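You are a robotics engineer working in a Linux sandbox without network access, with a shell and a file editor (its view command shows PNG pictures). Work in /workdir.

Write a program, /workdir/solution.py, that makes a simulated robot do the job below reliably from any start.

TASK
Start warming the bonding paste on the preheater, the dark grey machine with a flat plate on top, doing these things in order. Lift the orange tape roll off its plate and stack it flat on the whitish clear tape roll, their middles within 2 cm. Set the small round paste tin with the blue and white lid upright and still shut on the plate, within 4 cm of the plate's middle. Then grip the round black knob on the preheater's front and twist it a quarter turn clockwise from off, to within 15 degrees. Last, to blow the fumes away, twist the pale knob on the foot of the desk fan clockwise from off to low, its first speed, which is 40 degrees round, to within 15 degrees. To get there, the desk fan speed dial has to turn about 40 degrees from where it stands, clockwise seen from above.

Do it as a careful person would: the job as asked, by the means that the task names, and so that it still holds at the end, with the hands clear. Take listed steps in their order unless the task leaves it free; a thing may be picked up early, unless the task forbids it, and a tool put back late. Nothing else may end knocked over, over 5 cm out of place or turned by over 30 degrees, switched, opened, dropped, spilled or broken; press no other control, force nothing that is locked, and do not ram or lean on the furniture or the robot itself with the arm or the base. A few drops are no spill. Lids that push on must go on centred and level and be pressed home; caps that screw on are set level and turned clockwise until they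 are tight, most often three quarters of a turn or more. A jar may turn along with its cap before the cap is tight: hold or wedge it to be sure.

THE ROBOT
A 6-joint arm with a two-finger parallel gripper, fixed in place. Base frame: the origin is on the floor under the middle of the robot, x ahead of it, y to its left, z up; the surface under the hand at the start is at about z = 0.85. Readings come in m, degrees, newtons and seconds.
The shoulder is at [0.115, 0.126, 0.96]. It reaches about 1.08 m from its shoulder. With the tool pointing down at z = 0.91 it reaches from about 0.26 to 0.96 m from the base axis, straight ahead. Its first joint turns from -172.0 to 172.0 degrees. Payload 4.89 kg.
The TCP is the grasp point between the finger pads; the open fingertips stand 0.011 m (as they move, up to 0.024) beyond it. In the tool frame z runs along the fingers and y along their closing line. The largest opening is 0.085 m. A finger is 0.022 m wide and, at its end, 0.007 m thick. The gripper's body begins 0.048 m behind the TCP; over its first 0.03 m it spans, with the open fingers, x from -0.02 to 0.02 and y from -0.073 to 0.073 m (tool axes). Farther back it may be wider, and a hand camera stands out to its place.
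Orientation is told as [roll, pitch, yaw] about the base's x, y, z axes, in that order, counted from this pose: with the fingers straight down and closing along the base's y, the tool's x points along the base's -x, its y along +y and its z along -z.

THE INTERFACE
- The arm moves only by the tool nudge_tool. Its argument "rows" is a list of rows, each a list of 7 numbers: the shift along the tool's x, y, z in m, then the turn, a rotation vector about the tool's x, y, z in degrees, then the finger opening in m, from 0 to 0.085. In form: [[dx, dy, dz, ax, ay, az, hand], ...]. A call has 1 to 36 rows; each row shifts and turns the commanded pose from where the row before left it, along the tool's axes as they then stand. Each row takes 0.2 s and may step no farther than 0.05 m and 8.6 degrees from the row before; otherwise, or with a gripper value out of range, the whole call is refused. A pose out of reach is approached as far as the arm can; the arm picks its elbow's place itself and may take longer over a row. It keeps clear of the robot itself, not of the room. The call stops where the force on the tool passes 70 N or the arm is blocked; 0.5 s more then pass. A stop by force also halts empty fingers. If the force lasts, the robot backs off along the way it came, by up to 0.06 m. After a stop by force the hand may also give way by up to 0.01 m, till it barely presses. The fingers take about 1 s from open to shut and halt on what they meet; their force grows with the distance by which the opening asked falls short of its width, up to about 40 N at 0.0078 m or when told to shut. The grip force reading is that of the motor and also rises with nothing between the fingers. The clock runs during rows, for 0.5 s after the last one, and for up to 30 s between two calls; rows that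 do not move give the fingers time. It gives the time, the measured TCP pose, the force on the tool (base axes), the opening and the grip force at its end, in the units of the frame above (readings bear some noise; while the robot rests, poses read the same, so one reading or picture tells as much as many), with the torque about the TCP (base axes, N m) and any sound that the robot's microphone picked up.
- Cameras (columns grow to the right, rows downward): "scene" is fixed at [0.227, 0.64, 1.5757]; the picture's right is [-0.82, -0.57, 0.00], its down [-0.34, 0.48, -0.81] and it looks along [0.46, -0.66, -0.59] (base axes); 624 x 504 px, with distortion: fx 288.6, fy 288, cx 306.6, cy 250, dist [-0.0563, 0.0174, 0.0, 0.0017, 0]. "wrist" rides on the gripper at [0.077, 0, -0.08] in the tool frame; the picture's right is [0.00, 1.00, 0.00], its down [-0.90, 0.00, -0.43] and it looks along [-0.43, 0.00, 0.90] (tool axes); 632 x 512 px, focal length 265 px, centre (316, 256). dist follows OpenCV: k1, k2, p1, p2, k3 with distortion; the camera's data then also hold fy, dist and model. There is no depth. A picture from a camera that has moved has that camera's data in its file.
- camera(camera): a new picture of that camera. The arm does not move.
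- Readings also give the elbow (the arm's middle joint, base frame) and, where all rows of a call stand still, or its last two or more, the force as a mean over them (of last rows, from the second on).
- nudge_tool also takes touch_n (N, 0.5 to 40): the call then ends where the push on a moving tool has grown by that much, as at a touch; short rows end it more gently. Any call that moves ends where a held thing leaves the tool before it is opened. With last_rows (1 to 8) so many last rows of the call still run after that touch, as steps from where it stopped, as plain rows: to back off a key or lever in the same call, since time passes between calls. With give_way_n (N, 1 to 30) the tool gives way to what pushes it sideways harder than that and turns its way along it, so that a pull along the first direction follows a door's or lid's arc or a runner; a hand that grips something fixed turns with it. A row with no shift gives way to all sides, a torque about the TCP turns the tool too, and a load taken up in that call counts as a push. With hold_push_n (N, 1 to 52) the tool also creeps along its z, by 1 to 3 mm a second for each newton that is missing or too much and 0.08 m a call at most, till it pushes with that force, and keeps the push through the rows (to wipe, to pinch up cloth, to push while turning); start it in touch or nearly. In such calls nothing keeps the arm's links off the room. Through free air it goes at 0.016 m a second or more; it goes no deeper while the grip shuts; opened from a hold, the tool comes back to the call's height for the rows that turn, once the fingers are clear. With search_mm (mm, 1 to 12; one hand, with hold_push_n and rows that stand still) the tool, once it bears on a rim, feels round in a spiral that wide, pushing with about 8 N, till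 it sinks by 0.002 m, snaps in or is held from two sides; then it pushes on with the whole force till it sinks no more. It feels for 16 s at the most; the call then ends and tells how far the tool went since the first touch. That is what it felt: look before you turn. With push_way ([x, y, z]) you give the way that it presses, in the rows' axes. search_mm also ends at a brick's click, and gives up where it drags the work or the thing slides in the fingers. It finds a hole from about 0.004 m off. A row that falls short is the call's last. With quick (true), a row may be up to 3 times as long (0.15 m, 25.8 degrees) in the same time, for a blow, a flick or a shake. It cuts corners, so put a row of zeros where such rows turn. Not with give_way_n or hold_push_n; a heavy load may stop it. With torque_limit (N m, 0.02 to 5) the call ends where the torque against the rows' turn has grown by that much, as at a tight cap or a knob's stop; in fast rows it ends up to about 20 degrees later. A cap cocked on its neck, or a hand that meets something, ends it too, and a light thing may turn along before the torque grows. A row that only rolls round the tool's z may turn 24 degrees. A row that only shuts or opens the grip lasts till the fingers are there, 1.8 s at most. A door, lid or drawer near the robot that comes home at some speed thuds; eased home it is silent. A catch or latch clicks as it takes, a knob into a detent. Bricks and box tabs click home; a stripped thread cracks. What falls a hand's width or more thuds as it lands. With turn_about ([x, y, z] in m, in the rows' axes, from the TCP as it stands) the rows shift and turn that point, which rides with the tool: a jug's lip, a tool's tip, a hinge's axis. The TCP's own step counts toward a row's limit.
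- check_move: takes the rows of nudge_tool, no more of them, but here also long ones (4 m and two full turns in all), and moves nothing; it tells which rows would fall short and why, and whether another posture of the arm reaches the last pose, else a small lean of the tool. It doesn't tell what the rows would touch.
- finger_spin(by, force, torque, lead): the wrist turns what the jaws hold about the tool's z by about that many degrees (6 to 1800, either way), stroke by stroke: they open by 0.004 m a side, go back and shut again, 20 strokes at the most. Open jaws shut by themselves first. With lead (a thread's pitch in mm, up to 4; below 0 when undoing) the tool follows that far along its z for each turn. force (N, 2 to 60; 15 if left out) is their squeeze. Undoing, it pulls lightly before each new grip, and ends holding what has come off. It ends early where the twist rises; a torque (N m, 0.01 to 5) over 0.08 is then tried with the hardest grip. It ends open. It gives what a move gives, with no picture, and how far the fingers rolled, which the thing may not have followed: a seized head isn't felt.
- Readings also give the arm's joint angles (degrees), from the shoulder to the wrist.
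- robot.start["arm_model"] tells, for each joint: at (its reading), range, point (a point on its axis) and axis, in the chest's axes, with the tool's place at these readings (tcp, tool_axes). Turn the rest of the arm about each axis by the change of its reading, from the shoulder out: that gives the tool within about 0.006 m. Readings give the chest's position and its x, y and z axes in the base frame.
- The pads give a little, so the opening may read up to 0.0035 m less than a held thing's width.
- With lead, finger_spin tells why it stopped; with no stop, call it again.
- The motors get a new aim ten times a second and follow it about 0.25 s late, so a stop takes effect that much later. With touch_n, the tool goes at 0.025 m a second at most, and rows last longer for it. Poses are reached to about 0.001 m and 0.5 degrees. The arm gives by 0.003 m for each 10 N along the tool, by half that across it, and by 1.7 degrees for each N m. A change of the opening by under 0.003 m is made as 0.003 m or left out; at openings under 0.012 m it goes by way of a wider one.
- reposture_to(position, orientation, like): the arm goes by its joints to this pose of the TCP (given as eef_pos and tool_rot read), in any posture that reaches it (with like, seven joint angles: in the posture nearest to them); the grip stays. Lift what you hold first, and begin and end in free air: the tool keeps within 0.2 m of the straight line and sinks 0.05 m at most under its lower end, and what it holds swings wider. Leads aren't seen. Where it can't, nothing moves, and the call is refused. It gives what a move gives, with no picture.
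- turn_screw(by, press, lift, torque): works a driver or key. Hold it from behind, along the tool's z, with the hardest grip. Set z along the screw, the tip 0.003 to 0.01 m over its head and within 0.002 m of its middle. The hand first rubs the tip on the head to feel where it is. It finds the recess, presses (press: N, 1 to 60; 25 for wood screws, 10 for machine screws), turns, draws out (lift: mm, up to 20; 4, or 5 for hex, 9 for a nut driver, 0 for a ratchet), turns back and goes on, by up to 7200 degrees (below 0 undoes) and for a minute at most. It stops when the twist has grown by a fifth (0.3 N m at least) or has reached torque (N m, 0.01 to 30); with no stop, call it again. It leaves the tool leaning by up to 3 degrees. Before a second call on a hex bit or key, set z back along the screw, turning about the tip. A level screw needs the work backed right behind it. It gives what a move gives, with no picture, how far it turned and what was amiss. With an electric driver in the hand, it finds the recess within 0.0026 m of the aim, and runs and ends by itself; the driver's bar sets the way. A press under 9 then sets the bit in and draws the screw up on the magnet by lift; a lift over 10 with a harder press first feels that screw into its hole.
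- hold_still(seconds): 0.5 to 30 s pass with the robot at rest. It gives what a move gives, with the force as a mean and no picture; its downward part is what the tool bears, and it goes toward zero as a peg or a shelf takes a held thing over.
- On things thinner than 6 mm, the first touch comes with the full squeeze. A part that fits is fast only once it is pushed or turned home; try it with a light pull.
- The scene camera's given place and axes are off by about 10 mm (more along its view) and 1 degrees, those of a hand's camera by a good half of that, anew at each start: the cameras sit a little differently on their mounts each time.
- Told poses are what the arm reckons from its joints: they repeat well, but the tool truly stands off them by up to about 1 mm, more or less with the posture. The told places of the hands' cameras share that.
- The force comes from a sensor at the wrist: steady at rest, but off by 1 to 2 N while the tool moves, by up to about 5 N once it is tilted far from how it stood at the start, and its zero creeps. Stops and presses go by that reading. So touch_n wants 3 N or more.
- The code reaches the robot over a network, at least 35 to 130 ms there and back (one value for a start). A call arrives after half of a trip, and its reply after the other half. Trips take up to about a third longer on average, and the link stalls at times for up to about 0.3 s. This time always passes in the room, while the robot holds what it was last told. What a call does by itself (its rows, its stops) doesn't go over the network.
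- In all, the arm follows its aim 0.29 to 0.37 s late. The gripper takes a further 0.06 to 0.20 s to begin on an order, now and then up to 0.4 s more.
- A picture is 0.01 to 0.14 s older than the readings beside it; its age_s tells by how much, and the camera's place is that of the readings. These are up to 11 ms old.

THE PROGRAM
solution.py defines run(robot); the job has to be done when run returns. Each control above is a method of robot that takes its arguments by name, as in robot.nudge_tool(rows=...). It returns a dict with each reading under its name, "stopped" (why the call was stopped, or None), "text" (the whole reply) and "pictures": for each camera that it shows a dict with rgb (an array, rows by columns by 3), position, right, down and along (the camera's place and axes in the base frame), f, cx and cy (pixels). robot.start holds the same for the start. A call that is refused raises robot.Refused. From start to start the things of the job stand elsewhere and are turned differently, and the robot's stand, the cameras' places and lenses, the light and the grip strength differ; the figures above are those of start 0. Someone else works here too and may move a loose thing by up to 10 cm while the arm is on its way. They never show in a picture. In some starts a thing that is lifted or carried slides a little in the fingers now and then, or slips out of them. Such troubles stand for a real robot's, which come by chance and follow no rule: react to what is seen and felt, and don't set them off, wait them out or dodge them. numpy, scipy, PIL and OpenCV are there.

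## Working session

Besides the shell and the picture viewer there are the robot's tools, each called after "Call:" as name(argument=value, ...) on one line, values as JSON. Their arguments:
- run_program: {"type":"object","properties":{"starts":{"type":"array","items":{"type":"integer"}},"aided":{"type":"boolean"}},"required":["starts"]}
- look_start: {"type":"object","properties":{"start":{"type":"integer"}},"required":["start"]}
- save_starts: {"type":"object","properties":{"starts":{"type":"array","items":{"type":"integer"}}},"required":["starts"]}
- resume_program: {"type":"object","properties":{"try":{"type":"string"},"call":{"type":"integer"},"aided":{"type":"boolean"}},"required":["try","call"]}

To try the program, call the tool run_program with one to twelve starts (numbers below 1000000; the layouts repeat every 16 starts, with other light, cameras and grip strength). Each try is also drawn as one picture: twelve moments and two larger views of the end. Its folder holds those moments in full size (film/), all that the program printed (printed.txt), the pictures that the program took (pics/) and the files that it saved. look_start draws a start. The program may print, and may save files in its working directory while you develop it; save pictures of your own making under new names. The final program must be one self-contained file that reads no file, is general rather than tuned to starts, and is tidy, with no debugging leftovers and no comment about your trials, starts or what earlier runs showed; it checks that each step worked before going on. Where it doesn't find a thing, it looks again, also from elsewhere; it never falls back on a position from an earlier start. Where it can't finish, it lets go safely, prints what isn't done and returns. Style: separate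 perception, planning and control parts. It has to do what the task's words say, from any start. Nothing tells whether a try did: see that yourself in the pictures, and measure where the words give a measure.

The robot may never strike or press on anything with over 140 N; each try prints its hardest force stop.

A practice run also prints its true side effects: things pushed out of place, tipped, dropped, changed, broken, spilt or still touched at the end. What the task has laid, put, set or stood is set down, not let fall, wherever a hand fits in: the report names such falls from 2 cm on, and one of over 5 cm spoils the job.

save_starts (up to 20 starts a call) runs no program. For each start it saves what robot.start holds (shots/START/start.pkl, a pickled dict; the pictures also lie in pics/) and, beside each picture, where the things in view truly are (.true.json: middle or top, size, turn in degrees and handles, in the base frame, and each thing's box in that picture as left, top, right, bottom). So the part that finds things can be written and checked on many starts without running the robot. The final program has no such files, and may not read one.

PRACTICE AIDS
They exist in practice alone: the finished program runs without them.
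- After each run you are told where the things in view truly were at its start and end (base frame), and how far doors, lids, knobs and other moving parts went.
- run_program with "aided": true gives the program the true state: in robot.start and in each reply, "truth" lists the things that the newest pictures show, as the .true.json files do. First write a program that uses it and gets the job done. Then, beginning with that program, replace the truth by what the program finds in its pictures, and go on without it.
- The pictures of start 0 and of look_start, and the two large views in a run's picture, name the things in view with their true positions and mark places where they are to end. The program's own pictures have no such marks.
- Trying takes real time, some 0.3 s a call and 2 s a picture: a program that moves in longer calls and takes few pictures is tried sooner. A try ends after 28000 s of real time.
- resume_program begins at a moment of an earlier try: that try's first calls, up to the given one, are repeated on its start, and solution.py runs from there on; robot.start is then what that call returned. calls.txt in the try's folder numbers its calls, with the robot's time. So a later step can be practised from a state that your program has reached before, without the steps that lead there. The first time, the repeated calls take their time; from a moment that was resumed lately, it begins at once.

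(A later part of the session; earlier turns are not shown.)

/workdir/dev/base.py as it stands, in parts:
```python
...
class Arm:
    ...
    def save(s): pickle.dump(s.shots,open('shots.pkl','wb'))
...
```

View /workdir/runs/016_start73202/film.png

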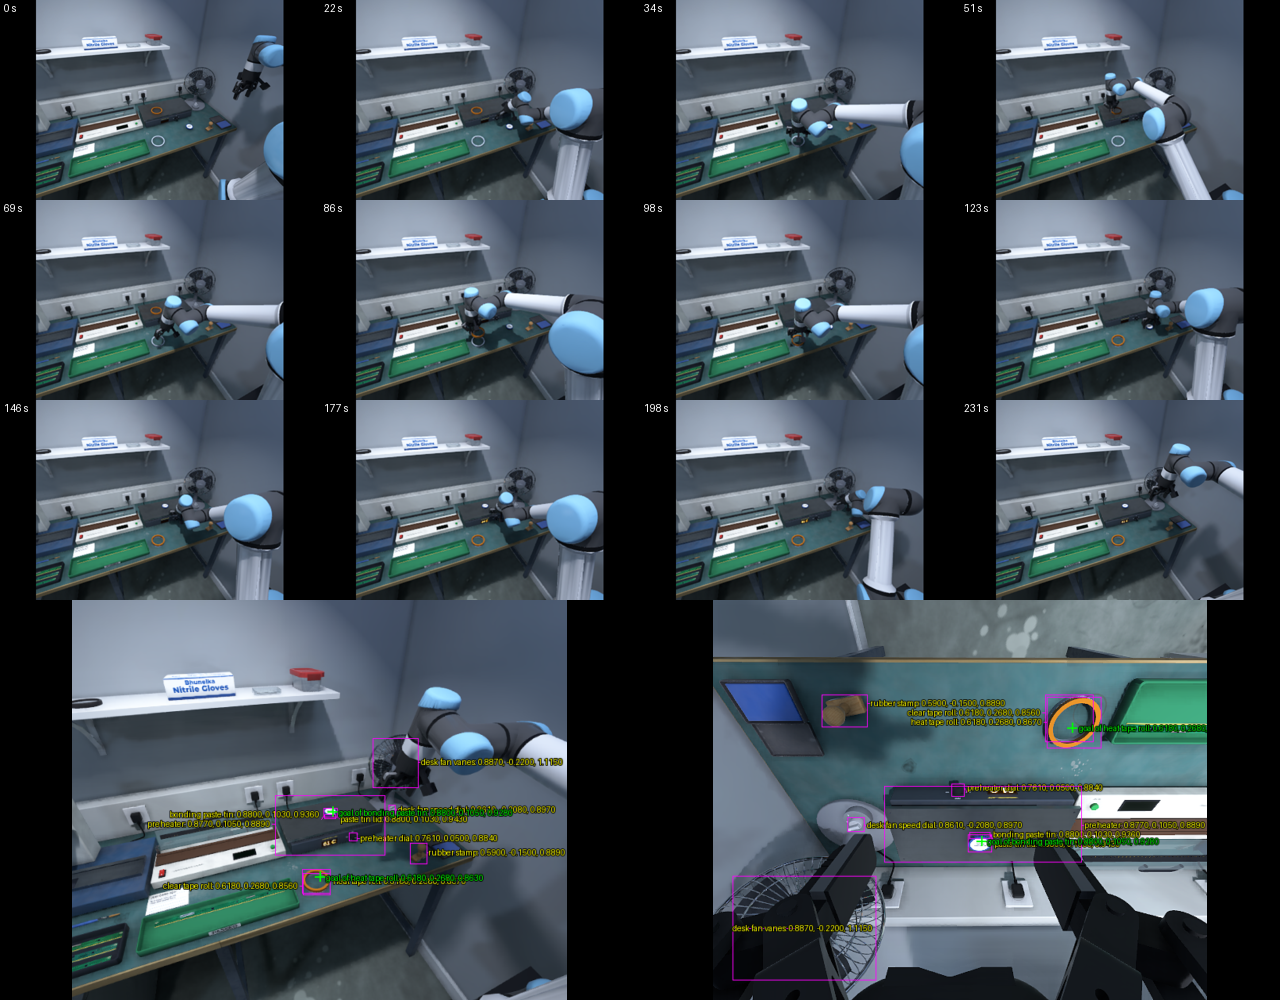

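```bash
cd /workdir/runs; sed -n '34,46p' 016_start73202/calls.txt | cut -c1-170; md5sum ../solution.py 016_start73202/solution.py; python3 - <<'E'
from PIL import Image
import glob
W=Image.new('RGB',(4*316,2*256))
for r,run in enumerate(('016_start73202','016_start74803')):
    fs=sorted(glob.glob(run+'/pics/*wrist.png'))
    for k,i in enumerate((6,10,11,12)): W.paste(Image.open(fs[i]).resize((316,256)),(316*k,256*r))
W.save('/tmp/m2.png')
E
```

```text
34 45.2 s nudge_tool
35 45.3 s camera
36 49.3 s nudge_tool
37 50.7 s nudge_tool
38 51.7 s nudge_tool
39 52.4 s nudge_tool
40 53.8 s nudge_tool
41 55.0 s nudge_tool
42 56.6 s nudge_tool
43 57.6 s nudge_tool
44 57.7 s camera
45 60.0 s nudge_tool
46 61.0 s nudge_tool
68a3cab8db53bae8ce4cb4d8f00de120  ../solution.py
68a3cab8db53bae8ce4cb4d8f00de120  016_start73202/solution.py
```

View /tmp/m2.png

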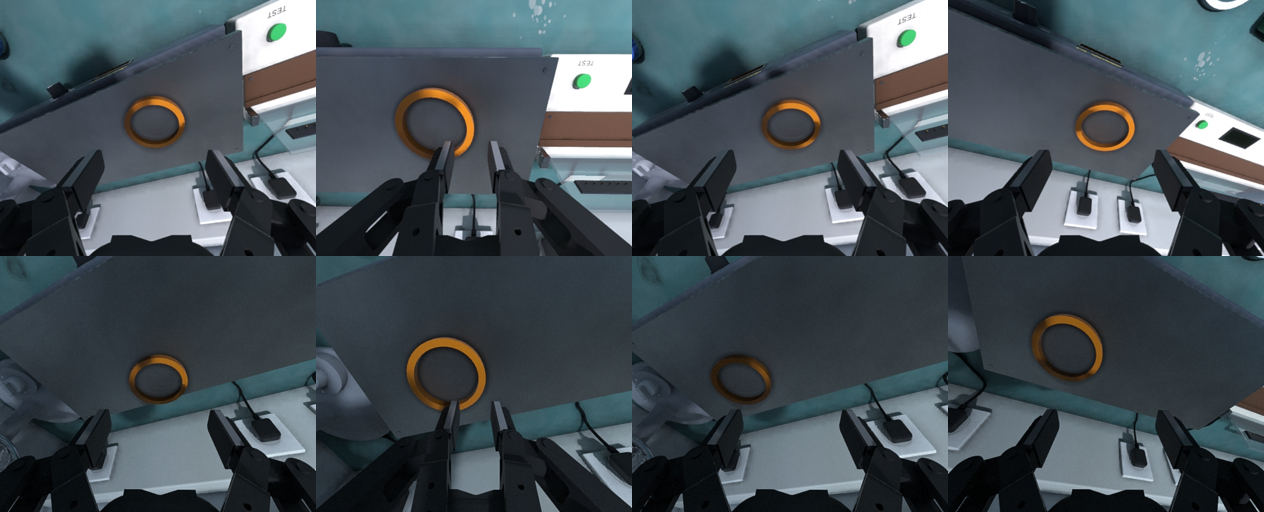

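```bash
cd /workdir/runs; python3 - <<'E'
from PIL import Image
import glob
W=Image.new('RGB',(4*316,256))
fs=sorted(glob.glob('017_start480014/pics/*wrist.png'))
for k,i in enumerate((10,11,12,-1)): W.paste(Image.open(fs[i]).resize((316,256)),(316*k,0))
W.save('/tmp/m3.png')
E
md5sum ../solution.py 017_start480014/solution.py
```

```text
68a3cab8db53bae8ce4cb4d8f00de120  ../solution.py
68a3cab8db53bae8ce4cb4d8f00de120  017_start480014/solution.py
```

View /tmp/m3.png

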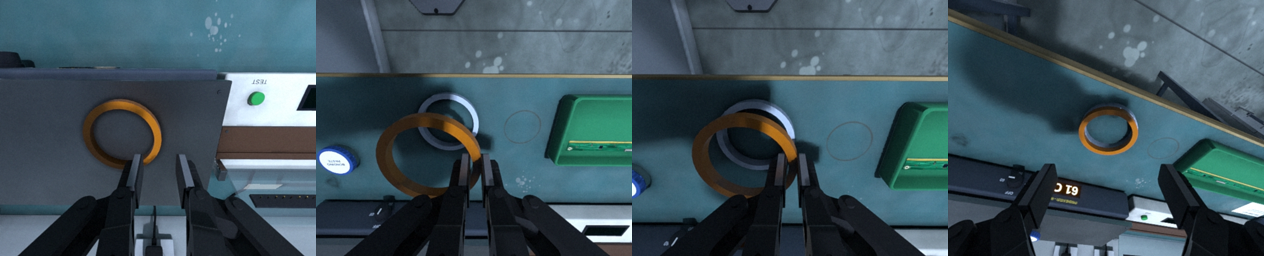

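```bash
cd /workdir/runs; python3 - <<'E'
from PIL import Image
import glob
W=Image.new('RGB',(5*253,2*205))
fs=sorted(glob.glob('017_start480014/pics/*wrist.png')); print([f[-13:-10] for f in fs])
for k,i in enumerate(range(13,23)): W.paste(Image.open(fs[i]).resize((253,205)),(253*(k%5),205*(k//5)))
W.save('/tmp/m3.png')
E
```

```text
['000', '003', '007', '010', '014', '018', '023', '027', '030', '035', '041', '048', '052', '061', '065', '070', '075', '080', '093', '097', '103', '111', '119', '122', '126', '130', '143', '148', '152', '155', '167', '170', '174', '177', '180', '184']
```

View /tmp/m3.png

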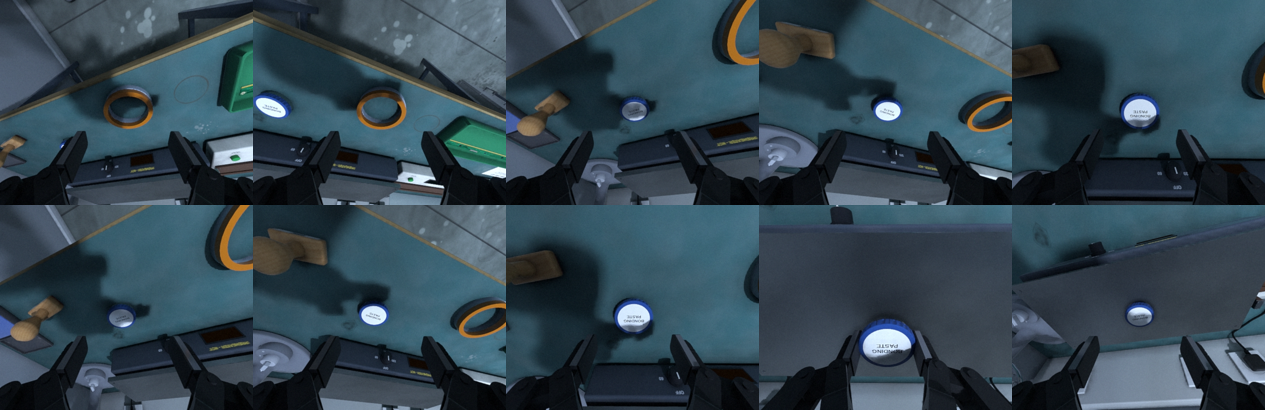

